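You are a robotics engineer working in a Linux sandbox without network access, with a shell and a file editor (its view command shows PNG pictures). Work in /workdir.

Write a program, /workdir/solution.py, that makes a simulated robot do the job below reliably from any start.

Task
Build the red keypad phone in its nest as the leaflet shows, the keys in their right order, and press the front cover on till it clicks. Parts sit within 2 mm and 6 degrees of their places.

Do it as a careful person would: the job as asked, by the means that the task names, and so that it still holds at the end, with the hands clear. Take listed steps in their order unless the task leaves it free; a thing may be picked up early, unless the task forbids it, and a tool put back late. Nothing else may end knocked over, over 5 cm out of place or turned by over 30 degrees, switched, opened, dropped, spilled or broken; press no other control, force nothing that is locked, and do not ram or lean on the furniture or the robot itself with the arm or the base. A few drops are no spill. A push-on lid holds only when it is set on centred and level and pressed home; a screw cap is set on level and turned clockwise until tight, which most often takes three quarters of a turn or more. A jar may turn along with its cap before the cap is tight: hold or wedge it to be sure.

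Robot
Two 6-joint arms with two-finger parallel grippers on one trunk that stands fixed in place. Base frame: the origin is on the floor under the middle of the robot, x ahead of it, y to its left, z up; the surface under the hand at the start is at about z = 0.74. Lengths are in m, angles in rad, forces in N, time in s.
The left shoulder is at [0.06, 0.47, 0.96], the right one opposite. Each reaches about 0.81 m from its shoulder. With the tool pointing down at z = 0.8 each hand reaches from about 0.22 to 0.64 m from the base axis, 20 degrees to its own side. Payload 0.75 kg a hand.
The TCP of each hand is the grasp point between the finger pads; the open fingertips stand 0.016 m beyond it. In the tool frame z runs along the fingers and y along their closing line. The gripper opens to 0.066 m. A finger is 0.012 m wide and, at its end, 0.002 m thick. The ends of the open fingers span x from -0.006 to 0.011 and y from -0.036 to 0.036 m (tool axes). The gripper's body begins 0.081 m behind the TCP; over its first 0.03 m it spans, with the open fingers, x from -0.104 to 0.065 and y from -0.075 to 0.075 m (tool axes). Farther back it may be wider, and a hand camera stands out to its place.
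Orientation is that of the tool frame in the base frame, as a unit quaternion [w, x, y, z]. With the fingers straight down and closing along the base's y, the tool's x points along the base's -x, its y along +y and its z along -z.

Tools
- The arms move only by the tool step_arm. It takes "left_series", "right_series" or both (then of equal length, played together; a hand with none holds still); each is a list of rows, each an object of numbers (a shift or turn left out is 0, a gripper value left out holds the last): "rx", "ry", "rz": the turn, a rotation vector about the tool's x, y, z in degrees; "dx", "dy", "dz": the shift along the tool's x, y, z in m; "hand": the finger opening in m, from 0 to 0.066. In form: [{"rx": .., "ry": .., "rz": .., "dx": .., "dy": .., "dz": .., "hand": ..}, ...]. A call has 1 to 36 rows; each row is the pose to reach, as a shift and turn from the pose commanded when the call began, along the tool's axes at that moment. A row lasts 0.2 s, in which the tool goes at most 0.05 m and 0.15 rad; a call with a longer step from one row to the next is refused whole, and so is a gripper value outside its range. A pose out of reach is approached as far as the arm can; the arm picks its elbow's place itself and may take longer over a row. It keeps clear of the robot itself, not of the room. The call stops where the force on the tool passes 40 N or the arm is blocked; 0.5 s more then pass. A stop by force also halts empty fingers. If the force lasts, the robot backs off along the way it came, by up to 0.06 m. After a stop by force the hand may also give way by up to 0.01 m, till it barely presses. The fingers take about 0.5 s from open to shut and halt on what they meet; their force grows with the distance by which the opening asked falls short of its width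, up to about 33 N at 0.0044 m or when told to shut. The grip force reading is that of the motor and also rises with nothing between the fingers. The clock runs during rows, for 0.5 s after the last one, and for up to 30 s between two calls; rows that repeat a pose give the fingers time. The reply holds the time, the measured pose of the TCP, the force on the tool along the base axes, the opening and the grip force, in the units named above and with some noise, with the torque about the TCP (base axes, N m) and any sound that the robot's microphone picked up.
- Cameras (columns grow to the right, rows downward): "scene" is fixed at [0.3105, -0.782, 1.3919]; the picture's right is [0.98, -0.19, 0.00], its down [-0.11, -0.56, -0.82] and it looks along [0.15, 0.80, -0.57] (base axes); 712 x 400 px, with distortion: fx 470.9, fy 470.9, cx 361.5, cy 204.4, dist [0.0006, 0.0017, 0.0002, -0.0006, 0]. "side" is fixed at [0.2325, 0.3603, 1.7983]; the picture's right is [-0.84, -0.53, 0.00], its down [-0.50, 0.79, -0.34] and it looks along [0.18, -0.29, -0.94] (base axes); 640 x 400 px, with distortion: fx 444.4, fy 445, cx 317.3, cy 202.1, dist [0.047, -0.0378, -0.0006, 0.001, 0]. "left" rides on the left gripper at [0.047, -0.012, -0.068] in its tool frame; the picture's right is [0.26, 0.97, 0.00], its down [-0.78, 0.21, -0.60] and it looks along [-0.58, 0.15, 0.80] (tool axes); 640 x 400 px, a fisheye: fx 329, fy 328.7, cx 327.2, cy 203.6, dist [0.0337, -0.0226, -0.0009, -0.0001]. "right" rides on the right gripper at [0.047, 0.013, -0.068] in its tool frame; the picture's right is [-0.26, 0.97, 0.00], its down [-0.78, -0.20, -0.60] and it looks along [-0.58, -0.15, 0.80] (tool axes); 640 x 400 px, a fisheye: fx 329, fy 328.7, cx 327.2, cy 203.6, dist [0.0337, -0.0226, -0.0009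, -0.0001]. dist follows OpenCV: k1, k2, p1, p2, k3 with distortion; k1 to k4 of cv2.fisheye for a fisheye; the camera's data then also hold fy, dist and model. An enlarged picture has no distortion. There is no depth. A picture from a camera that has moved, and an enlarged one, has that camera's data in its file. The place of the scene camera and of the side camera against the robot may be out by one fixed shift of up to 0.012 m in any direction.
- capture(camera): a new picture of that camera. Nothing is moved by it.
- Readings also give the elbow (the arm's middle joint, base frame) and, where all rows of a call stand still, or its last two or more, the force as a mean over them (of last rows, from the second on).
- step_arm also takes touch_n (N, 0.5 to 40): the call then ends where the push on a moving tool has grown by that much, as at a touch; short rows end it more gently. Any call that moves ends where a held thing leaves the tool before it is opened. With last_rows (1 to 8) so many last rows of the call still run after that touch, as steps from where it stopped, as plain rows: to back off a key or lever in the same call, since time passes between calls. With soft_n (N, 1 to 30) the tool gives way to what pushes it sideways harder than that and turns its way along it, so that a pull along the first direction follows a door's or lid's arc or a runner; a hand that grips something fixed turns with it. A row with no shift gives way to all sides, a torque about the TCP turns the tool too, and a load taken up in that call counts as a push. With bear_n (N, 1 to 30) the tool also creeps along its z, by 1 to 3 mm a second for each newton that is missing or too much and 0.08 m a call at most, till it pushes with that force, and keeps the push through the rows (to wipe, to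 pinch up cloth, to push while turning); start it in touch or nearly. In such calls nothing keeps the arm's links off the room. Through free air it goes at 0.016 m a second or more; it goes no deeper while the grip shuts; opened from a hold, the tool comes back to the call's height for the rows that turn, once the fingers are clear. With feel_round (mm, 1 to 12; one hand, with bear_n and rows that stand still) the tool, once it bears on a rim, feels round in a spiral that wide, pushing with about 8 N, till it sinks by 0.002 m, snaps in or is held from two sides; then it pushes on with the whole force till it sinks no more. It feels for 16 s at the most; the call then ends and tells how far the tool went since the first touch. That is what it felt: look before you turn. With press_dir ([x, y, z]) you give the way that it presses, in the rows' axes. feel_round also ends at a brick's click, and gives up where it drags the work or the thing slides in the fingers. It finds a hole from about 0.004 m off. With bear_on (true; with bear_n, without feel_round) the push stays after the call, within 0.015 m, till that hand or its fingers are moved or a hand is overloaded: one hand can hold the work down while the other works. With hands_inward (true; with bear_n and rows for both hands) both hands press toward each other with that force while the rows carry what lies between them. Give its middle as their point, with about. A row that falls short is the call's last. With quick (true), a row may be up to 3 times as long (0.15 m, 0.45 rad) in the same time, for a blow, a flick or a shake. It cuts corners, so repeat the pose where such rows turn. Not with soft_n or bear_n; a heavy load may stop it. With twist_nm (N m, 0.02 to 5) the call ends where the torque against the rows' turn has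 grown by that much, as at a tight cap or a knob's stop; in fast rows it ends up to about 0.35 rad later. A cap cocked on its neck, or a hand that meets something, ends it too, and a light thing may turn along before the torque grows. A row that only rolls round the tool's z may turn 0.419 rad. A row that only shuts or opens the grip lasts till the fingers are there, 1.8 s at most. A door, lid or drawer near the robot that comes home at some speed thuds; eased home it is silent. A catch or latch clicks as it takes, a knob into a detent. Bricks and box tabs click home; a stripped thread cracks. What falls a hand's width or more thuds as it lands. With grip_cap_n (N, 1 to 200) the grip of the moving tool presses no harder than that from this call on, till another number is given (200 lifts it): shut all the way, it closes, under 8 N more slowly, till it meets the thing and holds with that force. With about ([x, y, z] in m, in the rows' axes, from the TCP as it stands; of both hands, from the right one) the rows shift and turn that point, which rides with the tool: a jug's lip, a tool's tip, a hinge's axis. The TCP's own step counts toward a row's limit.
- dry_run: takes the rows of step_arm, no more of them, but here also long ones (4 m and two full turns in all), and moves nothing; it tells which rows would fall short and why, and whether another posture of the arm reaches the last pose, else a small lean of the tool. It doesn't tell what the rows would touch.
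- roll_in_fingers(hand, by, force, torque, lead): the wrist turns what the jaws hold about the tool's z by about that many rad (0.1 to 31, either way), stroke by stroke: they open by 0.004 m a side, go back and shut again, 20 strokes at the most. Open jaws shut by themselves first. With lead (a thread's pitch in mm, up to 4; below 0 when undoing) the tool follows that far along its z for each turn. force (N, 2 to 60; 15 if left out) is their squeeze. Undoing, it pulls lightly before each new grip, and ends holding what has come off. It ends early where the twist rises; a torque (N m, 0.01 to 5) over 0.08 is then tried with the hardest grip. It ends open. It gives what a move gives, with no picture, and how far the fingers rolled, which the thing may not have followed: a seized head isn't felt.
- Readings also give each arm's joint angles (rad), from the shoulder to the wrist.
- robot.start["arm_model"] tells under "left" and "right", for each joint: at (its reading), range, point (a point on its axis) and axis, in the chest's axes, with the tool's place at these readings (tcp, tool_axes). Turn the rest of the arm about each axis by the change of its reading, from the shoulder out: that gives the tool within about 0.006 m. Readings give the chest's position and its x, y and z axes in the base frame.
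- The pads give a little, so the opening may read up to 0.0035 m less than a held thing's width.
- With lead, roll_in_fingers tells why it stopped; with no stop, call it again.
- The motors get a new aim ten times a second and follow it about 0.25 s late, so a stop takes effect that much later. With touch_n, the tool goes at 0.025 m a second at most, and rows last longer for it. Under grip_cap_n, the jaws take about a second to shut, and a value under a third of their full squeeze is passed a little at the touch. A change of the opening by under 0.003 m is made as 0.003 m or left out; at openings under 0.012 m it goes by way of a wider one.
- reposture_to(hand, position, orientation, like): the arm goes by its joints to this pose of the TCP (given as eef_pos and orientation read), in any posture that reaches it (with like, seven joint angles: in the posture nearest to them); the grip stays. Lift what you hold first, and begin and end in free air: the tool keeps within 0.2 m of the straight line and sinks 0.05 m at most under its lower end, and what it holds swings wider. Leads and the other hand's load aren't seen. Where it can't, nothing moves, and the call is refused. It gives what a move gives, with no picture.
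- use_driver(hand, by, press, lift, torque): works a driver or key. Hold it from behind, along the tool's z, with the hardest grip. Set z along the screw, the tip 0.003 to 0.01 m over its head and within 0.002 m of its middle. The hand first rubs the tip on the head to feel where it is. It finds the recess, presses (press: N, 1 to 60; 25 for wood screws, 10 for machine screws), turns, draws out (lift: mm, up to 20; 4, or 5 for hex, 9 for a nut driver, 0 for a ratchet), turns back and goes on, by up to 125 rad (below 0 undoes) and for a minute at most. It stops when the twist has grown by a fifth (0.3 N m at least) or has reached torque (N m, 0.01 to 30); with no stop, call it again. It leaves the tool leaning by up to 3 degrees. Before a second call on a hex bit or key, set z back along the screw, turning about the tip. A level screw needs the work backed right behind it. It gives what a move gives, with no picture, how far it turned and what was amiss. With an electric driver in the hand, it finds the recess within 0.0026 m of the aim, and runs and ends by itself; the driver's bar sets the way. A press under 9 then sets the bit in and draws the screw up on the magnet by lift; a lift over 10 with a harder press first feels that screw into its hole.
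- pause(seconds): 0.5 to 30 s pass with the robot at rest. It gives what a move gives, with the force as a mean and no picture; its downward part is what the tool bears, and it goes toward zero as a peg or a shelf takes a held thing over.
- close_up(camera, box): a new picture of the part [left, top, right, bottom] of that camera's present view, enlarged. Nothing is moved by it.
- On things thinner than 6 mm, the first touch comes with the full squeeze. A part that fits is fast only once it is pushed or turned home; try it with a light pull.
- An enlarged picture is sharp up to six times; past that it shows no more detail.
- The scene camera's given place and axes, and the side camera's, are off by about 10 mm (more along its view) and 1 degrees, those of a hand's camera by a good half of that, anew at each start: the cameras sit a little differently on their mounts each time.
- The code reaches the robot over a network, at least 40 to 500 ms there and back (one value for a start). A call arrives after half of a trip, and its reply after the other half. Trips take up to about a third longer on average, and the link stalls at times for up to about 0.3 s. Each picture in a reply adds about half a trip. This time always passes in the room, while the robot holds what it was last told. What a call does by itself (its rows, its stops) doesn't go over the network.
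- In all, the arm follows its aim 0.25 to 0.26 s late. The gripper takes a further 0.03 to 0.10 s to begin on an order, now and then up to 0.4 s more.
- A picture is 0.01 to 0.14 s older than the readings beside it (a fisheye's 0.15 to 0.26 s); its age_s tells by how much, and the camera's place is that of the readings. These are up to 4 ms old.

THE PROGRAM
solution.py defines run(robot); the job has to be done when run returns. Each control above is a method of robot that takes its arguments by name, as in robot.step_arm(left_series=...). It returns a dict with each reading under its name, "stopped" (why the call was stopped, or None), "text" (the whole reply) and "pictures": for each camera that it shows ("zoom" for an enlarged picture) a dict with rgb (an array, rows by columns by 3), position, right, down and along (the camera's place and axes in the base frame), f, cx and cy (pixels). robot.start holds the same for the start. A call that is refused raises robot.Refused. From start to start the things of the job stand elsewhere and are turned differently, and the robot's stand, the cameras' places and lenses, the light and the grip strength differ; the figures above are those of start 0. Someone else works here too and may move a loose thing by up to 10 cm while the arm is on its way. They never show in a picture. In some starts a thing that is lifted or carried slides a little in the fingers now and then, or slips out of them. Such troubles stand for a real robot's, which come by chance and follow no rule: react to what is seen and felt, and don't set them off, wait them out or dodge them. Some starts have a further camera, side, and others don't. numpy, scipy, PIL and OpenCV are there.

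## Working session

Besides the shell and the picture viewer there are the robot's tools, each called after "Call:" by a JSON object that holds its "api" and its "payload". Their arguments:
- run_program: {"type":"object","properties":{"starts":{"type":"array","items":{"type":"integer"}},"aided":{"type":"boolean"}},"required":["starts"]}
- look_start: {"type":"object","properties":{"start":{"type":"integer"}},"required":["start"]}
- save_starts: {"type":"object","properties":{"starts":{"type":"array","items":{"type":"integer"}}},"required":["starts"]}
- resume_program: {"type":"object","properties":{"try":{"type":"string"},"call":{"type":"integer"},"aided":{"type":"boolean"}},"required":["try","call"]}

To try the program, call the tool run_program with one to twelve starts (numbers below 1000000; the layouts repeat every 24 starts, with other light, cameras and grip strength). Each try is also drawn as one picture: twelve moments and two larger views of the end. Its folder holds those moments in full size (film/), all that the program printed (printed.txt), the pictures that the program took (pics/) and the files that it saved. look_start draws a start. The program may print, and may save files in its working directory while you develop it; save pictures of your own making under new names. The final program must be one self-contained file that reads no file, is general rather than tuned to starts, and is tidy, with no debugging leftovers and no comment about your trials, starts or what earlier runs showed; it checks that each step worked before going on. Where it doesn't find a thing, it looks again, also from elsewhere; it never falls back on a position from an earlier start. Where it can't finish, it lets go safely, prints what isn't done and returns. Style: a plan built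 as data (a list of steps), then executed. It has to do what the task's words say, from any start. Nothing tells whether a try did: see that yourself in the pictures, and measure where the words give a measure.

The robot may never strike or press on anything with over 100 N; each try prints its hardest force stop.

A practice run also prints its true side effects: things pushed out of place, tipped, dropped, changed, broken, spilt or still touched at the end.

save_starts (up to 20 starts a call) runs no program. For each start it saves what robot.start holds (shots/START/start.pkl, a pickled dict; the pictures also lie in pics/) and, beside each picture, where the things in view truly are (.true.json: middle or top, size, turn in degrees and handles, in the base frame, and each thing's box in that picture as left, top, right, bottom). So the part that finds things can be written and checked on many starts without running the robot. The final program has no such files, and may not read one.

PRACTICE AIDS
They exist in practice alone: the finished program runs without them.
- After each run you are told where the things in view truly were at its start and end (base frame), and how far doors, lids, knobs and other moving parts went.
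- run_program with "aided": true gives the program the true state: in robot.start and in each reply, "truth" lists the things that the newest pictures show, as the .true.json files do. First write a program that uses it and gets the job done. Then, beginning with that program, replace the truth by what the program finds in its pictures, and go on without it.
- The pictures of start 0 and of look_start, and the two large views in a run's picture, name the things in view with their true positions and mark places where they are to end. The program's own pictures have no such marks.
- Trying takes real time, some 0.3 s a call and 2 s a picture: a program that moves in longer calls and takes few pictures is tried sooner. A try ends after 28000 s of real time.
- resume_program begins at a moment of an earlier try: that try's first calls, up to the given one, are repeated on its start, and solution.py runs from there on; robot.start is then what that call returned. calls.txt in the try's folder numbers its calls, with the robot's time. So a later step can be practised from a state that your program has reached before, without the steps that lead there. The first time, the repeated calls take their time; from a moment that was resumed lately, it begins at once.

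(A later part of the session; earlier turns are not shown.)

```bash
cd /workdir; cat src/4_arm.py
```

```text
# ---------------------------------------------------------------- free space

FLOOR_PLAN = (np.array([0.1, -0.75]), np.array([1.0, 0.75]))
PLAN_CELL = 1 * MM
RACK_HEIGHT = 0.011
LEAFLET_SLOPE = 2.6
STEEP_VIEW = np.cos(50 * DEG)
PLATFORM_CELLS = 75
PLATFORM_HEIGHT = 0.13


class Terrain:
    """Heights over a grid that lies in the x-y plane of a frame."""

    def __init__(self, frame, low, cell, heights):
        self.to_local, self.low, self.cell, self.heights = inverse(frame), low, cell, heights

    def cells(self, points):
        local = carry(self.to_local, points)
        index = np.clip((local[..., :2] - self.low) / self.cell, 0, np.array(self.heights.shape) - 1).astype(int)
        return (index[..., 0], index[..., 1]), local[..., 2]

    def at(self, points):
        return self.heights[self.cells(points)[0]]

    def gaps(self, points):
        index, heights = self.cells(points)
        return heights - self.heights[index]

    def add_box(self, shape, place):
        grid = np.meshgrid(*(np.linspace(-0.5, 0.5, 2 + int(size / self.cell * 1.5)) * size for size in shape.size))
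        index, heights = self.cells(carry(place, np.reshape(grid, (3, -1)).T + shape.middle))
        np.maximum.at(self.heights, index, heights)


def relief_of(shape, place):
    """The heights of a shape that lies level, in fine detail."""
    cell, low = 0.2 * MM, np.array([-0.056, -0.091])
    heights = np.full(np.round(-2 * low / cell).astype(int), -1, np.float32)
    layers = [slab.rings(level) for slab in shape.slabs
              for level in ([slab.top] if slab.top_outline is None else np.linspace(slab.bottom, slab.top, 5))]
    for rings in sorted(layers, key=lambda rings: rings[0][0, 2]):
        cv2.fillPoly(heights, [np.int32(np.round(((ring[:, :2] - low) / cell - 0.5) * 16)[:, ::-1]) for ring in rings],
                     float(rings[0][0, 2]), cv2.LINE_8, 4)
    return Terrain(place, low, cell, heights)


def widened(mask, width):
    return cv2.dilate(np.uint8(mask), np.ones((2 * round(width / PLAN_CELL) + 1,) * 2, np.uint8)) > 0


class Table:
    """Where the pictures have shown bare mat, and what stands in the hands' way."""

    def __init__(self, height):
        self.height = height
        size = tuple(np.round((FLOOR_PLAN[1] - FLOOR_PLAN[0]) / PLAN_CELL).astype(int))
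        self.bare, self.once_bare, self.seen, self.nest, self.fixed = (np.zeros(size, bool) for _ in range(5))
        self.leaflet = np.zeros(size, np.float32)
        self.clutter = self.terrain(np.full(size, 0.03, np.float32))

    def terrain(self, heights):
        return Terrain(pose(None, UP * self.height), FLOOR_PLAN[0], PLAN_CELL, heights)

    def height_under(self, shape, place):
        """The table's height as a part that touches it shows it best, else as the nest does."""
        lowest = carry(place, shape.corners)[:, 2].min()
        return lowest if lowest < self.height + 2.5 * MM else self.height

    def footprint(self, shape, place):
        mask = np.zeros(self.bare.shape, np.uint8)
        cells = np.int32((carry(place, shape.corners)[:, :2] - FLOOR_PLAN[0]) / PLAN_CELL)
        return cv2.fillConvexPoly(mask, cv2.convexHull(cells[:, ::-1].copy()), 1) > 0

    def note(self, picture):
        """Add a picture and return the cells that it shows.

        Mat once seen stays bare, unless a thing shows up well away from all known things.
        """
        rows, columns = np.ogrid[:picture.size[1], :picture.size[0]]
        right, down = (columns - picture.centre[0]) / picture.focal, (rows - picture.centre[1]) / picture.focal
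        slopes = -picture.camera[2, :3]
        steep = (slopes[0] * right + slopes[1] * down + slopes[2]) / np.sqrt(right ** 2 + down ** 2 + 1) > STEEP_VIEW
        marks = np.uint8((1 + (hues_in(picture) == MAT)) * (steep & ~hidden_in(picture)))
        seen = inverse(picture.camera) @ pose(None, [*(FLOOR_PLAN[0] + PLAN_CELL / 2), self.height])
        lens = np.array([[picture.focal, 0, picture.centre[0]], [0, picture.focal, picture.centre[1]], [0, 0, 1]])
        marks = cv2.warpPerspective(marks, lens @ (seen[:3, [1, 0, 3]] * (PLAN_CELL, PLAN_CELL, 1)),
                                    self.bare.shape[::-1], flags=cv2.INTER_NEAREST | cv2.WARP_INVERSE_MAP)
        covered = marks == 1
        new = cv2.erode(np.uint8(covered & ~widened(~self.bare, 0.016)), np.ones((3, 3), np.uint8))
        self.bare = (self.bare | (marks == 2)) & ~(covered & widened(new, 0.018))
        self.once_bare |= self.bare
        self.seen |= marks > 0
        return marks > 0

    def vacate(self, shape, place):
        """A part has been lifted from this pose: the mat is bare there, unless the part lay on a rack."""
        covered = self.footprint(shape, place)
        self.bare |= widened(covered, 0.015) & self.once_bare
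        if carry(place, shape.corners)[:, 2].max() < self.height + shape.size[2] + 2.5 * MM:
            self.bare |= widened(covered, 2 * MM)

    def redraw(self, pictures):
        """Forget what was known and go by these pictures."""
        self.bare[:] = self.once_bare[:] = self.seen[:] = False
        for picture in pictures:
            self.note(picture.arm.posed(picture))

    def find_leaflet(self, nest):
        """Whatever covers a wide area beyond the nest's middle is taken to rise steeply from its near edge."""
        self.nest = self.footprint(NEST, nest)
        self.fixed = ~self.bare & self.seen & ~widened(self.nest, 0.02)
        covered = np.uint8(self.fixed[::4, ::4])
        covered[:int((nest[0, 3] - FLOOR_PLAN[0][0]) / PLAN_CELL / 4)] = 0
        wide = cv2.morphologyEx(covered, cv2.MORPH_OPEN, np.ones((13, 41), np.uint8))
        behind = np.cumsum(np.maximum.accumulate(cv2.dilate(wide, np.ones((3, 9), np.uint8)), axis=0), axis=0)
        self.leaflet = cv2.resize(np.float32(behind * 4 * PLAN_CELL * LEAFLET_SLOPE), self.bare.shape[::-1],
                                  interpolation=cv2.INTER_NEAREST)
        self.furnish([])

    def ground(self, things):
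        """The heights of everything but the nest, given the (shape, pose) pairs of the loose parts."""
        racks = cv2.GaussianBlur(np.float32(~self.bare & ~widened(self.nest, 0.006)), (0, 0), 1.0)
        ground = self.terrain(np.maximum(np.clip(racks * 1.4 - 0.2, 0, 1) * np.float32(RACK_HEIGHT), self.leaflet))
        ground.heights[:PLATFORM_CELLS] = PLATFORM_HEIGHT
        for shape, place in things:
            ground.add_box(shape, place)
        return ground

    def furnish(self, things):
        """Set the heights that moves through free air keep away from."""
        heights = np.maximum(self.ground(things).heights, (self.nest | ~self.seen) * np.float32(0.024))
        self.clutter = self.terrain(cv2.dilate(heights, np.ones((17, 17), np.uint8)))

    def may_hold(self, shape, taken, with_nest):
        """A test for the points at which a shape's middle may lie, apart from these (shape, pose) pairs."""
        free = (self.leaflet == 0) & self.seen & (with_nest | ~widened(self.nest, 0.004))
        free[:PLATFORM_CELLS + 20] = False
        mask = widened(~self.bare & free, max(0.012, 0.8 * shape.radius)) & widened(free, 0.008)
        for other in taken:
            mask &= ~self.footprint(*other)
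        return self.terrain(mask).at

    def open_spots(self, radius, near, things):
        """Points near another, each with bare mat this far round it."""
        free = self.bare & (self.ground(things).heights < 0.5 * MM) & ~self.nest
        room = cv2.distanceTransform(np.uint8(free), cv2.DIST_L2, 3)[::10, ::10] * PLAN_CELL
        spots = FLOOR_PLAN[0] + 10 * PLAN_CELL * np.argwhere(room > min(radius, 0.9 * room.max()))
        chosen = []
        for spot in spots[np.argsort(np.linalg.norm(spots - near, axis=1))]:
            if len(chosen) < 3 and all(np.linalg.norm(spot - other) > 0.05 for other in chosen):
                chosen.append(spot)
        return [np.append(spot, self.height) for spot in chosen]


def box_points(x, y, z):
    """Points on the edges of a box."""
    grid = np.array(list(itertools.product(range(4), repeat=3)))
    grid = grid[np.isin(grid, (0, 3)).sum(axis=1) >= 2]
    low, high = np.array([x, y, z]).T
    return low + (high - low) * grid / 3


@functools.lru_cache(64)
def finger_points(opening, backs=(0, 2, 5, 10, 18, 30), margin=0.0):
    """Points round the fingers, in rings so many mm behind their tips."""
    rings = [np.column_stack([finger_section(max(back - UNSEEN_TIP, UNSEEN_TIP), side, opening, margin) * MM,
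                              np.full(4, TIP[2] - back * MM)]) for back in backs for side in (1, -1)]
    return np.vstack([ring + (np.roll(ring, -1, 0) - ring) * share for ring in rings for share in (0, 0.25, 0.5, 0.75)])


def finger_corners(*backs):
    return finger_points(WIDE_OPEN, backs).reshape(-1, 16, 3)[:, :4].reshape(-1, 3)


WIDE_OPEN = 0.066
PALM = np.vstack([box_points((-0.104, 0.03), (-0.035, 0.035), (-0.15, -0.081)),
                  box_points((-0.03, 0.03), (-0.075, 0.075), (-0.11, -0.081)),
                  box_points((0.035, 0.068), (-0.035, 0.035), (-0.11, -0.064)),
                  box_points((-0.03, 0.03), (-0.04, 0.04), (-0.22, -0.15)), finger_corners(70)])
OPEN_HAND = np.vstack([PALM, finger_corners(0, 30, 50), [TIP]])


# ---------------------------------------------------------------- the arms

CAMERA_MOUNT = {
    side: pose(turn(turn_vector(np.array([[0.256 * sign, 0.967, 0.0],
                                          [-0.776, 0.204 * sign, -0.597],
                                          [-0.578, 0.152 * sign, 0.802]]).T)),
               [0.047, -0.0125 * sign, -0.068])
    for side, sign in (("left", 1), ("right", -1))}
NEAREST_CAMERA_X = 0.2
JOINT_SIGNS = {"left": np.array([-1.0, 1, 1, -1, 1, -1]), "right": np.ones(6)}
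JOINT_EFFORT = np.array([2.0, 2.0, 1.5, 0.7, 1.0, 0.5])

# A joint sticks while its command is within a band about the point where it just bears its
# load, and creeps toward that point meanwhile.
STICK = np.array([0.16, 0.5, 0.53, 0.16, 0.25, 0.18]) * DEG
STICK_PER_METRE = np.array([0.0, 1.4, 0.0, 0.0, 0.0, 0.0]) * DEG
SAG = np.array([0.0, 0.0, 0.33, 0.0, 0.09, 0.0]) * DEG
SAG_PER_METRE = np.array([0.0, 2.9, 0.0, 0.0, 0.0, 0.0]) * DEG
CREEP_GAIN = np.array([2.0, 6.0, 2.5, 1.0, 1.0, 1.0])
STIFFNESS = np.array([100.0, 265.0, 227.0, 30.0, 80.0, 30.0])
LANDING_DRIFT = 0.7 * MM


class Arm:
    """One arm with its camera: its calibration, its commands and its last reading."""

    def __init__(self, robot, side, table):
        self.robot, self.side, self.table = robot, side, table
        self.lens = robot.start["pictures"][side]
        self.offsets = np.zeros(6)
        self.mount = CAMERA_MOUNT[side]
        self.load = np.zeros((0, 3))
        self.clicks = 0
        self.take(robot.start)
        self.lose_aim()

    def take(self, reply):
        self.reply = reply
        read = pose(from_quaternion(reply[self.side + "_orientation"]), reply[self.side + "_eef_pos"])
        self.read_joints = joints_at(self.side, read)
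        self.opening, heard = reply[self.side + "_opening"], str(reply.get("heard"))
        self.clicks += ("click" in heard or "snap" in heard) - ("pop" in heard)

    def lose_aim(self):
        """Guess the command from the reading, till the next absolute move sets it."""
        self.aim = self.aim_for(self.joints)
        self.aim_known = False

    @property
    def joints(self):
        return self.read_joints + self.offsets

    @property
    def tool(self):
        return tool_at(self.side, self.joints)

    def solve(self, tool, slack=0.0):
        """The joints for a tool pose, or None where it is out of reach."""
        joints = joints_at(self.side, tool)
        return joints if in_range(joints, slack) and in_range(joints - self.offsets) else None

    def aim_for(self, joints, urge=0.0):
        """The command at which the arm rests with these true joint angles, pulling this far toward a side."""
        tool, _, points = chain(self.side, joints)
        lever = np.linalg.norm(((points[3] + tool[:3, 3]) / 2 - points[0])[:2])
        stick = 0.95 * (STICK + STICK_PER_METRE * lever)
        return joints - self.offsets - SAG - SAG_PER_METRE * lever + np.clip(urge, -stick, stick)

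    def play(self, aims, opening=None, **options):
        """Run commands, one a row."""
        aims = np.clip(aims, JOINT_MIN, JOINT_MAX)
        for first in range(0, len(aims), 30):
            batch = aims[first:first + 30]
            start = tool_at(self.side, self.aim)
            rows = []
            for aim in batch:
                step = difference(start, tool_at(self.side, aim)) / [1, 1, 1, DEG, DEG, DEG]
                rows.append(dict(zip(("dx", "dy", "dz", "rx", "ry", "rz"), step.round(6).tolist())))
                if opening is not None:
                    rows[-1]["hand"] = float(np.clip(opening, 0, WIDE_OPEN))
            try:
                self.take(self.robot.step_arm(**{self.side + "_series": rows}, **options))
            except self.robot.Refused as refusal:
                raise Stopped("the %s arm refused a move: %s" % (self.side, refusal)) from refusal
            self.aim = batch[-1]
            if self.reply["stopped"] or any("out of reach" in key for key in self.reply):
                self.lose_aim()
                raise Stopped("the %s arm stopped: %s" % (self.side, self.reply["stopped"] or "out of reach"))

    def rows_to(self, aims, pace=1.0, last=None):
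        """The way through these commands, cut into rows that the robot accepts."""
        rows, last = [], self.aim if last is None else last
        for aim in aims:
            count = 1
            while True:
                part = [last + (aim - last) * (i + 1) / count for i in range(count)]
                tools = [tool_at(self.side, joints) for joints in [last] + part]
                steps = np.array([difference(a, b) for a, b in zip(tools, tools[1:])])
                size = max(np.linalg.norm(steps[:, :3], axis=1).max() / 0.04,
                           np.linalg.norm(steps[:, 3:], axis=1).max() / 0.14,
                           np.abs(aim - last).max() / count / 0.18) / pace
                if size <= 1:
                    break
                count = max(count + 1, int(count * size))
            rows, last = rows + part, aim
        return rows

    def fix_aim(self):
        """Repeat the command as an absolute move, after which it is known exactly."""
        tool = tool_at(self.side, self.aim)
        like = np.insert(self.aim * JOINT_SIGNS[self.side], 2, 0.0)
        with contextlib.suppress(self.robot.Refused):
            self.take(self.robot.reposture_to(hand=self.side, position=tool[:3, 3].tolist(),
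                                              orientation=to_quaternion(tool[:3, :3]), like=like.tolist()))
            self.aim_known = True

    def clearance(self, joints):
        """The least gap under the hand and its load."""
        return self.table.clutter.gaps(carry(tool_at(self.side, joints), np.vstack([OPEN_HAND, self.load]))).min()

    def raised(self, joints, height):
        """A posture with the tool higher by so much, drawn back as far as the reach demands."""
        tool = tool_at(self.side, joints)
        inward = unit((SHOULDER[self.side] - tool[:3, 3]) * (1, 1, 0))
        for back in np.arange(0.2, 1.5, 0.3) * height:
            lifted = self.solve(shifted(tool, UP * height + inward * back))
            if lifted is not None:
                return lifted
        return joints - np.array([0, 2 * height, 0, 0, 0, 0])

    def route(self, goal):
        """Postures that lead to the goal with the most room that there is to be had."""
        start, best = self.joints, None
        enough = min(0.02, self.clearance(start), self.clearance(goal)) - 0.002
        for height in (0.0, 0.03, 0.06, 0.1, 0.16, 0.24):
            way = [self.raised(start, height), self.raised(goal, height), goal] if height else [goal]
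            room = min(self.clearance(a + (b - a) * share) for a, b in zip([start] + way, way)
                       for share in np.linspace(0, 1, 3 + int(np.abs(b - a).max() / 0.06)))
            if room >= enough:
                return way
            if best is None or room > best[0]:
                best = room, way
        if best[0] < min(enough, 0) - 0.02:
            raise Trouble("no free way for the %s hand" % self.side)
        return best[1]

    def go(self, goal, opening=None):
        """Move through free air to a posture."""
        way = self.route(goal)
        aims = [self.aim_for(joints, joints - before) for joints, before in zip(way, [self.joints] + way)]
        uncapped = {"grip_cap_n": 200} if opening else {}
        self.play(self.rows_to(aims, 0.6 if len(self.load) else 1.0), opening, **uncapped)
        if not self.aim_known:
            self.fix_aim()

    def follow(self, way, opening=None, pace=0.25):
        """Go through nearby postures, after taking up the slack of the joints that have to move."""
        present = self.joints
        urge = CREEP_GAIN * (way[-1] - present)
        taut = self.rows_to([self.aim_for(present, 0.8 * CREEP_GAIN * (way[0] - present))])
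        self.play(taut + self.rows_to([self.aim_for(joints, urge) for joints in way], pace, taut[-1]), opening)

    def slide(self, goal, opening=None):
        """Move the tool in a straight line to a pose."""
        start = self.tool
        step = difference(start, goal)
        count = 1 + int(np.linalg.norm(step[:3]) / 0.01)
        self.follow([joints_at(self.side, start @ twist(step * (i + 1) / count)) for i in range(count)], opening)

    def miss(self, goal, point):
        """How far a point that rides with the tool, and the tool's turn, are from the goal's."""
        tool = self.tool
        return np.concatenate([carry(goal, point) - carry(tool, point), turn_vector(goal[:3, :3] @ tool[:3, :3].T)])

    def settle(self, goal, points, tolerance, yaw=0.0, steady=False):
        """Correct the command till points that ride with the tool are near their goals; return what is still missing.

        The tolerance is given along two level axes, turned by the yaw, and upward. To be steady,
        the points must also be bound to stay within it for a moment as the arm creeps on.
        """
        joints, middle, tries = joints_at(self.side, goal), points.mean(axis=0), 45 if steady else 20
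        weights = np.repeat([1, max(np.linalg.norm(points - middle, axis=1).max(), 0.02)], 3)
        ease = np.array([1, 0.5, 1, 0.7, 0.7, 1])
        slopes = weights[:, None] * jacobian(self.side, joints, carry(goal, middle)) * ease
        solver = ease[:, None] * np.linalg.solve(slopes.T @ slopes + 1e-5 * np.eye(6), slopes.T) * weights
        learnt, before = np.zeros(6), None
        for done in range(tries):
            now = (carry(goal, points) - carry(self.tool, points)) @ about_z(yaw) / tolerance
            off, limit = np.abs(now).max(), 1 + 1.5 * (done / tries) ** 2
            ahead = np.inf if before is None else np.abs(now + 0.7 * (now - before)).max()
            if off < limit and (ahead < limit or not steady):
                break
            if steady and off < 1.4 * limit and (before is None or ahead < off - 0.05):
                before = now
                self.play([self.aim])
                continue
            step = solver @ (self.miss(goal, middle) * (1, 1, 1, 0.5, 0.5, 0.7))
            self.play(self.rows_to([self.aim_for(joints, CREEP_GAIN * step) + learnt]))
            learnt, before = np.clip(learnt + np.clip(0.5 * step, -0.1 * DEG, 0.1 * DEG), -DEG, DEG), None
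        else:
            self.aim_known = False
        return self.miss(goal, middle)

    def swing(self, point, rise):
        """Raise or lower a point that rides with the tool by the shoulder alone; the other joints stick meanwhile."""
        joints = self.joints
        joints[1] += rise / jacobian(self.side, joints, carry(self.tool, point))[2, 1]
        self.follow([joints], pace=0.12)

    def land(self, goal, points, sideways):
        """Sink along the shoulder's arc to a goal where something stops the tool; return how far short that was."""
        middle = points.mean(axis=0)
        arc = jacobian(self.side, joints_at(self.side, goal), carry(goal, middle))[:3, 1]
        inward = unit((SHOULDER[self.side] - goal[:3, 3]) * (1, 1, 0))
        above = shifted(goal, arc / arc[2] * 8 * MM + inward * LANDING_DRIFT)
        if abs(self.miss(above, middle)[2]) > 3 * MM:
            self.slide(above)
        self.settle(above, points, (sideways, sideways, max(sideways, 1.3 * MM)))
        for press in (3.5 * MM, 7 * MM):
            self.swing(middle, self.miss(goal, middle)[2] - press)
            if self.miss(goal, middle)[2] > -0.7 * MM:
                break
        return -self.miss(goal, middle)[2]

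    def push(self, joints, point, force):
        """Bear against a force with a point that rides with the tool, and that just touches in this posture."""
        urge = -force @ jacobian(self.side, joints, carry(tool_at(self.side, joints), point))[:3] / STIFFNESS
        aim = self.aim_for(joints, urge) + urge
        self.play(self.rows_to([aim], 0.15) + [aim])
        return np.array(self.reply[self.side + "_force"])

    def relax(self):
        """Stop pressing, without moving."""
        self.play([self.aim_for(self.joints, np.array([0, -0.3 * DEG, 0, 0, 0, 0]))] * 2)

    def grip(self, opening, **options):
        """Work the fingers while the arm's command stays as it is."""
        self.play([self.aim] * 2, opening, **options)

    def photo(self, point=None, radius=0.0):
        """An enlarged picture of a ball about a point, or of the whole view."""
        self.take(self.robot.pause(seconds=0.5))
        tool, (height, width) = self.tool, self.lens["rgb"].shape[:2]
        camera, box = tool @ self.mount, np.array([0.5 * width - 0.55 * height, 0, 0.5 * width + 0.55 * height, height])
        if point is not None:
            seen = carry(inverse(camera), point)
            aside = np.hypot(seen[0], seen[1]) + 1e-9
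            centre = self.lens["f"] * np.arctan2(aside, seen[2]) * seen[:2] / aside + (self.lens["cx"], self.lens["cy"])
            half = np.clip(self.lens["f"] * np.arctan(radius / np.linalg.norm(seen)), 40, height / 2)
            centre = np.clip(centre, half, (width - half, height - half))
            box = np.concatenate([centre - half, centre + half])
        shot = self.robot.close_up(camera=self.side, box=[int(edge) for edge in box])["pictures"]["zoom"]
        picture = Picture(np.asarray(shot["rgb"], np.uint8), shot["f"], np.array([shot["cx"], shot["cy"]]), camera)
        picture.arm, picture.read_joints, picture.opening = self, self.read_joints, self.opening
        return self.posed(picture)

    def posed(self, picture):
        """A picture of this arm's camera, placed by the calibration as it is now."""
        tool = tool_at(self.side, picture.read_joints + self.offsets)
        picture.camera, picture.hiding = tool @ self.mount, [(fingers_shape(picture.opening, 0, 65, 0.7), tool)]
        return picture

    def viewpoint(self, point, distance, toward=UP, spin=None):
        """A posture whose camera sees a point from about this direction, between the open fingers."""
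        postures, present = [], self.joints
        gaze = unit(carry(inverse(self.mount), TIP + (0.005, 0, 0)))
        to_tool = pose(about_x(np.pi) @ turn(np.cross(gaze, UP))) @ inverse(self.mount)
        for slant, bearing in [(0, 0)] + list(itertools.product((13, 26, 39, 50), range(0, 360, 30))):
            aside = about_z(bearing * DEG) @ about_y(slant * DEG)
            off = np.arccos(np.clip(aside[:, 2] @ unit(toward), -1, 1))
            for roll, farther in itertools.product(np.arange(0, 360, 24) * DEG, (1.0, 1.3)):
                camera = pose(aside @ about_z(roll), point + aside[:, 2] * distance * farther)
                joints = self.solve(camera @ to_tool, 0.08)
                if joints is not None and camera[0, 3] > NEAREST_CAMERA_X:
                    effort = 0.25 * JOINT_EFFORT @ np.abs(joints - present) + 0.3 * abs(joints[3])
                    cost = 4 * off + 3 * (farther - 1) + effort
                    postures.append((cost + (0 if spin is None else abs(joints[5] - spin)), len(postures), joints))
        for _, _, joints in sorted(postures):
            if self.clearance(joints) > 0.015:
                return joints
        raise Trouble("the %s camera cannot be brought to look there" % self.side)

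    def look(self, point, distance, radius, toward=UP, spin=None):
        self.go(self.viewpoint(point, distance, toward, spin), WIDE_OPEN)
        return self.photo(point, radius)

    def park(self):
        outward, self.aim_known = 0.25 if self.side == "left" else -0.25, False
        self.go(np.array([outward, -0.55, 2.25, 0.0, 1.3, np.clip(self.joints[5], -1.5, 1.5)]))


# ---------------------------------------------------------------- calibration

OFFSET_DOUBT = np.array([1.5, 0.7, 0.7, 4.0, 2.5, 2.0]) * DEG
MOUNT_DOUBT = np.array([7 * MM] * 3 + [1.2 * DEG] * 3)
NEST_DOUBT = np.array([0.1, 0.1, 0.01, 0.05 * DEG, 0.05 * DEG, 1.0])


class Calibration:
    """The joints' offsets, the cameras' mounts and the nest's pose, from sights of the fingers and the nest."""

    def __init__(self, arms):
        self.arms, self.sights = arms, []
        self.numbers = np.zeros(12 * len(arms) + 6)
        self.doubt = np.concatenate([OFFSET_DOUBT, MOUNT_DOUBT] * len(arms) + [NEST_DOUBT])
        self.nest_guess, self.has_nest = np.eye(4), False

    def guess_nest(self, seen, height):
        self.nest_guess, self.has_nest = pose(about_z(yaw_of(seen)), [seen[0, 3], seen[1, 3], height]), True

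    @property
    def nest(self):
        return self.nest_guess @ twist(self.numbers[-6:])

    def of_arm(self, arm, numbers):
        first = 12 * self.arms.index(arm)
        return numbers[first:first + 6], CAMERA_MOUNT[arm.side] @ twist(numbers[first + 6:first + 12])

    def misses(self, numbers):
        result = [numbers / self.doubt]
        for arm, joints, seen, weight in self.sights:
            offsets, mount = self.of_arm(arm, numbers)
            thing = np.eye(4) if joints is None else (
                inverse(tool_at(arm.side, joints + offsets)) @ self.nest_guess @ twist(numbers[-6:]))
            result.append(weight @ difference(seen, inverse(mount) @ thing))
        return np.concatenate(result)

    def add(self, arm, picture, estimate, of_nest):
        seen = inverse(picture.camera) @ estimate.pose
        self.sights.append((arm, picture.read_joints if of_nest else None, seen,
                            np.linalg.cholesky(np.linalg.inv(estimate.covariance)).T))
        self.numbers = least_squares(self.misses, self.numbers, x_scale=self.doubt, loss="soft_l1", f_scale=2.5,
                                     max_nfev=12).x
        for each in self.arms:
            each.offsets, each.mount = self.of_arm(each, self.numbers)

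    def add_fingers(self, arm):
        """Picture the fingers, half shut and open, to learn where the camera sits on the hand."""
        shifts = np.array(list(itertools.product((-0.016, -0.005, 0.005, 0.016), repeat=3)))
        for opening in (0.028, WIDE_OPEN):
            arm.grip(opening)
            picture, tool = arm.photo(carry(arm.tool, TIP / 2), 0.05), arm.tool
            fingers, roots = fingers_shape(arm.opening, 0, 32), fingers_shape(arm.opening, 28, 65, 1.0)

            def fit_from(start, doubt, finest):
                picture.hiding = [(roots, start)]
                return fit(picture, fingers, Estimate(start, spread(0.01, 1.5 * DEG if finest > 1 else 0.1)), (),
                           spread(0.1 * MM, 0.3 * DEG), finest, Estimate(start, spread(doubt, 0)))

            best = max((fit_from(tool @ pose(None, shift), 0.006, 5) for shift in shifts), key=lambda e: e.score)
            best = fit_from(fit_from(best.pose, 2 * MM, 1).pose, 0.5 * MM, 1)
            if best.score < 0.55:
                return False
            self.add(arm, picture, best, of_nest=False)
            shifts = shifts[:1] * 0
        return True
```

```bash
cd /workdir; cat dev/hook.py; cat dev/build.sh; cat dev/lr.sh; cat dev/lib.py; ls dev runs
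```

```text
# ---- dev hooks
import pickle,os,time,traceback,sys,copy
np.set_printoptions(linewidth=220,suppress=True,precision=1)
META=[]; SEEN=[]; LOGF=open('log.txt','w'); G=dict(calls=0,t=0,truth={},sounds=[])
TRUE={'red back shell':'back shell','white battery':'battery','ringer speaker':'speaker','vibration motor':'motor','motor':'motor','earpiece':'earpiece','keypad board':'board','key frame':'key frame','small display':'display','red front cover':'front cover','call key row':'call row','key row one to three':'row 123','key row four to six':'row 456','key row seven to nine':'row 789','star key row':'row *0#'}
def log(*a): print('%4d %6.1f'%(G['calls'],G['t']),*a,file=LOGF,flush=True)
def dump(name,x): pickle.dump(x,open(name,'wb'))
def P(p): return '[%.1f %.1f %.1f|y%.1f t%.1f]'%(*(p[:3,3]*1e3),yaw_of(p)/DEG,tilt_of(p)/DEG)
def D(a,b):
    d=difference(a,b); return '(%.2f %.2f %.2f|%.1f %.1f %.1f)'%(*(d[:3]*1e3),*(d[3:]/DEG))
class Proxy:
    def __init__(s,r): s.r=r; s.start=r.start; s.Refused=r.Refused
    def __getattr__(s,n):
        f=getattr(s.r,n)
        def g(**k):
            x=f(**k); G['calls']+=1; G['t']=x.get('time',G['t'])
            if x.get('truth'): G['truth']=x['truth']
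            extra={a:b for a,b in x.items() if 'joints allow' not in a and 'cx and cy' not in a and not a.startswith(('left_','right_','chest')) and a not in('time','text','pictures','truth','stopped','stops so far')}
            if extra or x.get('stopped'): log('   !!',n,x.get('stopped'),str(extra)[:300])
            return x
        return g
def truth(name):
    T=G['truth']
    for t in (T if isinstance(T,list) else []):
        if TRUE.get(t.get('name'))==name: return 'T[%.0f %.0f %.0f|y%.0f t%.0f]'%(t['centre'][0]*1e3,t['centre'][1]*1e3,t['foot_top_z'][0]*1e3,t['yaw'],t['tilt'])
_photo=Arm.photo
def photo(self,*a,**k):
    p=_photo(self,*a,**k); p.number=len(META); G['pic']=p.number
    META.append(dict(side=self.side,focal=p.focal,centre=p.centre,camera=p.camera,read=self.read_joints,opening=self.opening,tool=self.tool,time=self.reply['time'],by=sys._getframe(1).f_code.co_name,truth=G['truth']))
    dump('meta.pkl',META); return p
Arm.photo=photo
def wrap(cls,name,after=None,before=None):
    f=getattr(cls,name)
    def g(self,*a,**k):
        if before: before(self,*a,**k)
        c,t=G['calls'],time.process_time()
        try: r=f(self,*a,**k)
        except Trouble as e:
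            if not getattr(e,'told',0): log('  TROUBLE in',name,type(e).__name__,e,'pic',G.get('pic')); e.told=1
            raise
        G['n'],G['cpu']=G['calls']-c,time.process_time()-t
        if after: after(self,r,*a,**k)
        return r
    setattr(cls,name,g)
def note(name,p): SEEN.append((G.get('pic'),name,p)); dump('seen.pkl',SEEN)
def mv(m):
    h=m.grasp.hold
    return '%s%s%s c%.1f w%.0f o%.0f lean%.0f tip%s'%(m.arm.side[0],'L' if m.grasp.ledge else '' if m.grasp.square is None else '~','>seat' if m.to_seat else '>'+face_up(m.target),m.cost,m.grasp.width*1e3,m.opening*1e3,np.degrees(np.arcsin(h[2,0])),carry(h,TIP)*1e3)+' tool tilt %.0f'%(180-tilt_of(m.target@h)/DEG)+' '+P(m.target)
def cal_after(w,r,side):
    c=w.calibration; n=c.numbers; k=12*list(w.arms).index(side)
    log('cal',side,'off',n[k:k+6]/DEG,'mount',n[k+6:k+9]*1e3,n[k+9:k+12]/DEG,'nest',P(c.nest),'res',np.sqrt((c.misses(n)[30:].reshape(-1,6)**2).mean(1)))
wrap(Workplace,'calibrate',cal_after)
wrap(Workplace,'survey',lambda w,r:log('survey pic',G['pic'],'cpu %.0f missing'%G['cpu'],[n for n in SEATS if n not in w.loose and n not in w.seated]))
def insp(w,r,name,guess):
    s=w.loose[name][0] if r else guess
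    note(name,s.pose); log(' inspect',name,r,'pic',G['pic'],P(s.pose),'%.2f'%s.score,'off '+D(w.seat_of(name),s.pose)+' ps %.2f %.2f'%(G['ps'],G['ss']) if np.linalg.norm((w.seat_of(name)-s.pose)[:3,3])<0.03 else '','cpu %.1f'%G['cpu'],truth(name))
wrap(Workplace,'inspect',insp)
wrap(Workplace,'look_round',lambda w,r,name,c:log(' look_round',name,len(r)))
wrap(Planner,'best_move',lambda s,r,*a,**k:log(' plan',mv(r) if r.arm else 'none>drag c99 w0 o0 lean0 tip[0 0 0]','cpu %.1f'%G['cpu']))
wrap(Planner,'move_as_held',lambda s,r,*a:log(' as held',mv(r),'room %.1f'%(s.finger_room(r.grasp,shifted(r.target,UP*s.rise*r.to_seat))*1e3)))
def sight(h,r,g): note(h.name,r.pose); log('  see pic',G['pic'],P(r.pose),'%.2f'%r.score,'d',D(g.pose,r.pose),truth(h.name) or '')
wrap(Handling,'sight',sight)
def mh(h,r,pic,holds,slips,*x):
    p=h.arm.tool@h.held.pose; G['hd']=np.abs(difference(holds[0],h.held.pose)/np.repeat([0.1*MM,0.2*DEG],3)).max()>1 and 'MOVED'+D(holds[0],h.held.pose) or ''
    if not x: note(h.name,p); log('  see pic',G['pic'],P(p),'%.2f'%h.held.score,'d',D(holds[0],h.held.pose),truth(h.name) or '')
wrap(Handling,'measure_hold',mh)
def sup(h,r):
    s=h.place.seat_of(h.name); p=h.arm.tool@h.held.pose; note(h.name,p); log('  phone pic',G['pic'],D(s,r@s),'%.2f %.2f'%(G.get('ps',0),G.get('ss',0)),'part off',D(r@s,p),'h%.2f'%h.held.score,G['hd'],truth(h.name) or '')
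wrap(Handling,'sight_phone',sup)
_fit=fit
def fit(pic,shape,*a,**k):
    r=_fit(pic,shape,*a,**k)
    if shape.size[1]>0.16: G['ps']=r.score; G['ss']=0
    elif a and a[0].covariance is SUPPORT_DOUBT: G['ss']=r.score
    return r
_rev=Workplace.review
def review(w,*a):
    b=set(w.seated); _rev(w,*a)
    if b-set(w.seated): log(' STRUCK OFF',b-set(w.seated))
Workplace.review=review
wrap(Arm,'settle',lambda a,r,*x,**k:log('  settle n',G['n'],'miss',r*np.repeat([1e3,1/DEG],3)))
wrap(Arm,'land',lambda a,r,g,p,*x:log('  land short %.1f'%(r*1e3),'miss',a.miss(g,p.mean(0))*np.repeat([1e3,1/DEG],3),'q',a.joints[1:3]/DEG))
wrap(Arm,'grip',lambda a,r,o,*x,**k:log('  grip %.1f -> %.1f'%(o*1e3,a.opening*1e3),'F',a.reply[a.side+'_grasp_force']))
for n in('pick','put_on_table','put_in_seat','recover'): wrap(Handling,n,None,lambda h,*a,n=n:log(' >',n))
wrap(Handling,'advance');wrap(Handling,'move')
wrap(Arm,'push',lambda a,r,j,p,f:log('  push',np.round(f,1),'F',a.reply[a.side+'_force'],'sunk',a.miss(tool_at(a.side,j),p)*np.repeat([1e3,1/DEG],3),'clicks',a.clicks))
wrap(Workplace,'note_seated',lambda w,r,n:log(' SEATED',n))
_carry_out=carry_out
def save_state(place,tag):
    keep=[(a,a.robot) for a in place.arms.values()]; over=place.overviews; place.overviews=[]
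    for a,_ in keep: a.robot=None
    def plain(o):
        if isinstance(o,np.ndarray): return o
        if isinstance(o,dict): return {k:plain(v) for k,v in o.items()}
        if isinstance(o,(list,tuple)): return type(o)(plain(v) for v in o)
        if isinstance(o,Arm): return ('ARM',o.side)
        if isinstance(o,Estimate): return ('EST',o.pose,o.covariance,o.score)
        return o
    t=place.table; c=place.calibration
    S=dict(calls=G['calls'],place={k:plain(v) for k,v in vars(place).items() if k not in('table','arms','calibration','robot','phone')},
      table=dict(height=t.height,bare=np.packbits(t.bare),seen=np.packbits(t.seen),leaflet=t.leaflet[::4,::4]),cal={k:plain(v) for k,v in vars(c).items() if k!='arms'},
      arms={s:{k:v for k,v in vars(a).items() if k not in('robot','table','lens','reply')} for s,a in place.arms.items()},lens={s:{k:v for k,v in a.lens.items() if k!='rgb'} for s,a in place.arms.items()})
    dump('state_%s.pkl'%tag,S); place.overviews=over
    for a,r in keep: a.robot=r
def load_state(robot,path):
    S=pickle.load(open(path,'rb')); G['calls']=S['calls']
    robot.start=dict(robot.start); robot.start['pictures']={s:dict(l,rgb=np.zeros((400,640,3),np.uint8)) for s,l in S['lens'].items()}
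    if 'left_eef_pos' not in robot.start or 'right_eef_pos' not in robot.start: robot.start.update({k:v for k,v in robot.pause(seconds=0.5).items() if k!='pictures'})
    w=Workplace(robot)
    def back(o):
        if isinstance(o,tuple) and len(o) and isinstance(o[0],str) and o[0]=='ARM': return w.arms[o[1]]
        if isinstance(o,tuple) and len(o) and isinstance(o[0],str) and o[0]=='EST': return Estimate(*o[1:])
        if isinstance(o,dict): return {k:back(v) for k,v in o.items()}
        if isinstance(o,(list,tuple)): return type(o)(back(v) for v in o)
        return o
    vars(w).update(back(S['place'])); vars(w.calibration).update(back(S['cal']))
    for s,a in w.arms.items(): vars(a).update(S['arms'][s])
    w.seated=list(w.seated)
    t=w.table; t.height=S['table']['height']
    for k in('bare','seen'): setattr(t,k,np.unpackbits(S['table'][k])[:t.bare.size].reshape(t.bare.shape)>0)
    t.once_bare=t.bare.copy(); t.leaflet=np.repeat(np.repeat(S['table']['leaflet'],4,0),4,1); t.nest=t.footprint(NEST,w.nest); t.furnish(w.loose_things())
    return w
def carry_out(place,step):
    k=PLAN.index(step)
    if k>=G.get('last',99): raise Trouble('last')
    if k!=G.get('k'):
        if not os.path.exists('state_%d.pkl'%k): save_state(place,k)
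        log('=====',k,step.part,'(resume at call %d)'%G['calls']); G['k']=k
    _carry_out(place,step)
_run=run
def run(robot):
    try: _run(Proxy(robot))
    except Exception: log(traceback.format_exc()); print(traceback.format_exc()[-600:])
    log('END cpu %.0f'%time.process_time())
CALLF=open('calls.log','w')
_play=Arm.play
def play(self,aims,opening=None,**k):
    try: _play(self,aims,opening,**k)
    finally:
        r=self.reply; print('%4d %6.1f %s %-8s n%d'%(G['calls'],G['t'],self.side[0],sys._getframe(1).f_code.co_name,len(aims)),'aim',np.round(aims[-1]/DEG,2).tolist(),'r-a',np.round((self.read_joints-aims[-1])/DEG,2).tolist(),'tip',np.round(carry(self.tool,TIP)*1e3,1).tolist(),'F',r[self.side+'_force'],file=CALLF,flush=True)
        if G.get('text'): print(r['text'],file=CALLF)
Arm.play=play
def resume(path,last=99):
    def run(robot):
        robot=Proxy(robot)
        try:
            w=load_state(robot,'/workdir/runs/'+path)
            G['last']=last; work(w)
        except Trouble as e: log('STOP',e)
        except Exception: log(traceback.format_exc()); print(traceback.format_exc()[-300:])
        log('END cpu %.0f'%time.process_time())
    return run
#!/bin/bash
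cat /workdir/src/*.py "$@" > /workdir/solution.py
#!/bin/bash
# lr.sh RUN fromcall tocall : log lines by call number
awk -v a=$2 -v b=$3 '$1+0>=a && $1+0<=b' ../runs/$1/log.txt | sed -e 's/^ *\([0-9]*\) *[0-9.]* */\1 /' -e 's/  */ /g' -e 's/ pic / /' -e 's/ cpu [0-9.]*//' -e 's/ tt .*\] / /' | cut -c1-${4:-170}
import glob,sys,json,pickle,time,os
for f in sorted(glob.glob('/workdir/src/*.py')): exec(compile(open(f).read(),f,'exec'))
np.set_printoptions(linewidth=200,suppress=True,precision=2)
def load(path):
    p=json.load(open(path[:-4]+'.json'))
    return Picture(cv2.imread(path)[...,::-1].copy(),p['f'],np.array([p['cx'],p['cy']]),pose(turn(turn_vector(np.array([p['right'],p['down'],p['along']]).T)),p['position']))
def draw(pic,scene,size=None):
    ids,lut,_=render(pic,scene); im=cv2.resize(np.uint8(pic.rgb),None,fx=2,fy=2,interpolation=cv2.INTER_CUBIC)
    e=(ids!=np.roll(ids,1,0))|(ids!=np.roll(ids,1,1))
    if size and size<600: e=e|np.roll(e,1,0)|np.roll(e,1,1)
    im[e]=(255,0,255)
    return im if size is None else cv2.resize(im,(size,size*im.shape[0]//im.shape[1]),interpolation=cv2.INTER_AREA)
def save(im,path='/workdir/dev/v.png'): cv2.imwrite(path,np.ascontiguousarray(np.uint8(im)[...,::-1]))
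def sheet(ims,cols,labels=None):
    h=max(i.shape[0] for i in ims); w=max(i.shape[1] for i in ims); W=np.zeros(((len(ims)+cols-1)//cols*h,cols*w,3),np.uint8)
    for k,i in enumerate(ims):
        W[k//cols*h:k//cols*h+i.shape[0],k%cols*w:k%cols*w+i.shape[1]]=i
        if labels: 
            for c,t in(((0,0,0),3),((255,255,0),1)): cv2.putText(W,labels[k],(k%cols*w+3,k//cols*h+14),0,0.45,c,t)
    save(W)
TRUE={'red back shell':'back shell','white battery':'battery','ringer speaker':'speaker','vibration motor':'motor','motor':'motor','earpiece':'earpiece','keypad board':'board','key frame':'key frame','small display':'display','red front cover':'front cover','call key row':'call row','key row one to three':'row 123','key row four to six':'row 456','key row seven to nine':'row 789','star key row':'row *0#'}
class Same:
    posed=staticmethod(lambda p:p)
def pics(run):
    d='/workdir/runs/'+run; M=pickle.load(open(d+'/meta.pkl','rb')); F=sorted(glob.glob(d+'/pics/*_zoom.png'),key=lambda f:int(os.path.basename(f).split('_')[0]))
    def get(i):
        m=M[i]; p=Picture(cv2.imread(F[i])[...,::-1].copy(),m['focal'],m['centre'],m['camera'],[(fingers_shape(m['opening'],0,65,0.5),m['tool'])]); p.meta=m; p.number=i; p.arm=Same; return p
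    return get,M
class FakeRobot:
    def __init__(s): s.start=pickle.load(open('/workdir/shots/0/start.pkl','rb'))
def state(path):
    src=open('/workdir/dev/hook.py').read(); g=dict(globals()); g['G']={}
    exec(src[src.index('def load_state'):src.index('def carry_out')],g); return g['load_state'](FakeRobot(),'/workdir/runs/'+path)
def P(p): return '[%.1f %.1f %.1f|y%.1f t%.1f]'%(*(p[:3,3]*1e3),yaw_of(p)/DEG,tilt_of(p)/DEG)
def zoom(p,sh,pl,size=400,m=0.002):
    c=p.pixels(carry(pl,sh.middle)); r=int(p.scale_at(pl[:3,3])*(sh.radius*1.0+m)); z=size/2/r
    return Picture(cv2.warpAffine(p.rgb,np.array([[z,0,size/2-z*c[0]],[0,z,size/2-z*c[1]]]),(size,size),flags=cv2.INTER_CUBIC),p.focal*z,(p.centre-c)*z+size/2,p.camera,())
def show(p,sh,pl,size=400,m=0.004,plain=False): return cv2.resize(draw(zoom(p,sh,pl,size,m),[] if plain else [(sh,pl)]),(size,size),interpolation=cv2.INTER_AREA)
def survey_pics(run,w):
    get,M=pics(run); last=int([l for l in open('/workdir/runs/%s/log.txt'%run) if 'survey pic' in l][0].split('pic')[1].split()[0])
    first=max(i for i,m in enumerate(M) if m['by']=='calibrate')+8
    return [get(i) for i in range(first,last+1)]
dev:
a1.py
a2.py
a3.py
a4.py
a5.py
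a6.py
an1.py
an2.py
an3.py
an4.py
an5.py
boot.pkl
boot.py
build.sh
c1.py
c2.py
c3.py
c4.py
c5.py
cal1.pkl
cal1.py
cal2.py
cal3.pkl
cal3.py
d1.py
e.py
e1.py
e2.py
e3.py
e4.py
e5.py
e6.py
e7.py
ed.py
eng.py
fing.py
fp.py
fr1.py
g1.py
g2.py
h1.py
h2.py
h3.py
holds.py
hook.py
i1.py
i2.py
i3.py
i4.py
i5.py
i6.py
j1.py
j2.py
j3.py
j4.py
klib.py
layouts.pkl
lg.sh
lib.py
lr.sh
m1.py
m2.py
mk.sh
models.py
mont.py
mp.py
o1.py
ov.py
p1.py
p2.py
p3.py
p4.py
p5.py
p6.py
p7.py
p8.py
p9.py
par.json
plot.py
pm.py
rv.py
s1.py
s2.py
sh.py
sm.sh
t.py
t1.py
t2.py
t3.py
t4.py
t5.py
t6.py
t7.py
t8.py
tab.py
u1.py
unused.py
v.png
v0.png
v1.png
v2.png
x1.py
x10.py
x2.py
x3.py
x4.py
x5.py
x6.py
x7.py
x8.py
x9.py
z1.py

runs:
002_start1
004_start0
005_start0
006_start0
007_start0
008_start0
009_start1
009_start12
010_start0
010_start12
010_start2
010_start7
011_start0
011_start1
011_start2
012_start0
012_start1
012_start2
013_start3
013_start4
013_start6
014_start0
014_start1
015_start0
015_start1
016_start0
016_start12
017_start0
017_start10
017_start5
017_start8
017_start9
018_start0
018_start1
019_start0
020_start0
020_start1
020_start2
020_start3
020_start4
020_start5
021_start1
022_start0
022_start1
023_start21
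023_start3
023_start4
023_start5
023_start8
023_start9
024_start0
024_start1
024_start2
024_start6
025_start0
025_start1
025_start12
025_start2
025_start6
025_start9
026_start0
026_start12
026_start2
026_start21
026_start23
026_start3
026_start4
027_start0
028_start0
028_start1
028_start10
028_start11
028_start2
028_start3
028_start4
028_start5
028_start6
028_start7
028_start8
028_start9
029_start11
030_start11
031_start11
032_start11
033_start12
033_start13
033_start14
033_start15
033_start16
033_start17
033_start18
033_start19
033_start20
033_start21
033_start22
033_start23
034_start10
034_start11
034_start13
034_start16
034_start17
034_start19
034_start2
034_start20
034_start3
034_start5
034_start7
034_start8
035_start13
035_start16
035_start17
035_start2
035_start20
035_start4
035_start7
035_start9
036_start13
036_start17
036_start2
036_start7
036_start9
037_start24
037_start25
037_start26
037_start27
037_start28
037_start29
037_start30
037_start31
037_start32
037_start33
037_start34
037_start35
038_start105
038_start113
038_start129
038_start153
038_start177
038_start201
038_start225
038_start41
038_start57
038_start65
038_start81
038_start89
039_start249
039_start273
039_start297
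039_start321
039_start345
039_start369
040_start185
040_start36
040_start37
040_start38
040_start39
040_start40
040_start42
040_start43
040_start44
040_start45
040_start46
040_start47
041_start45
042_start45
043_start48
043_start49
043_start50
043_start51
043_start52
043_start53
043_start54
043_start55
043_start56
043_start58
043_start60
043_start70
```

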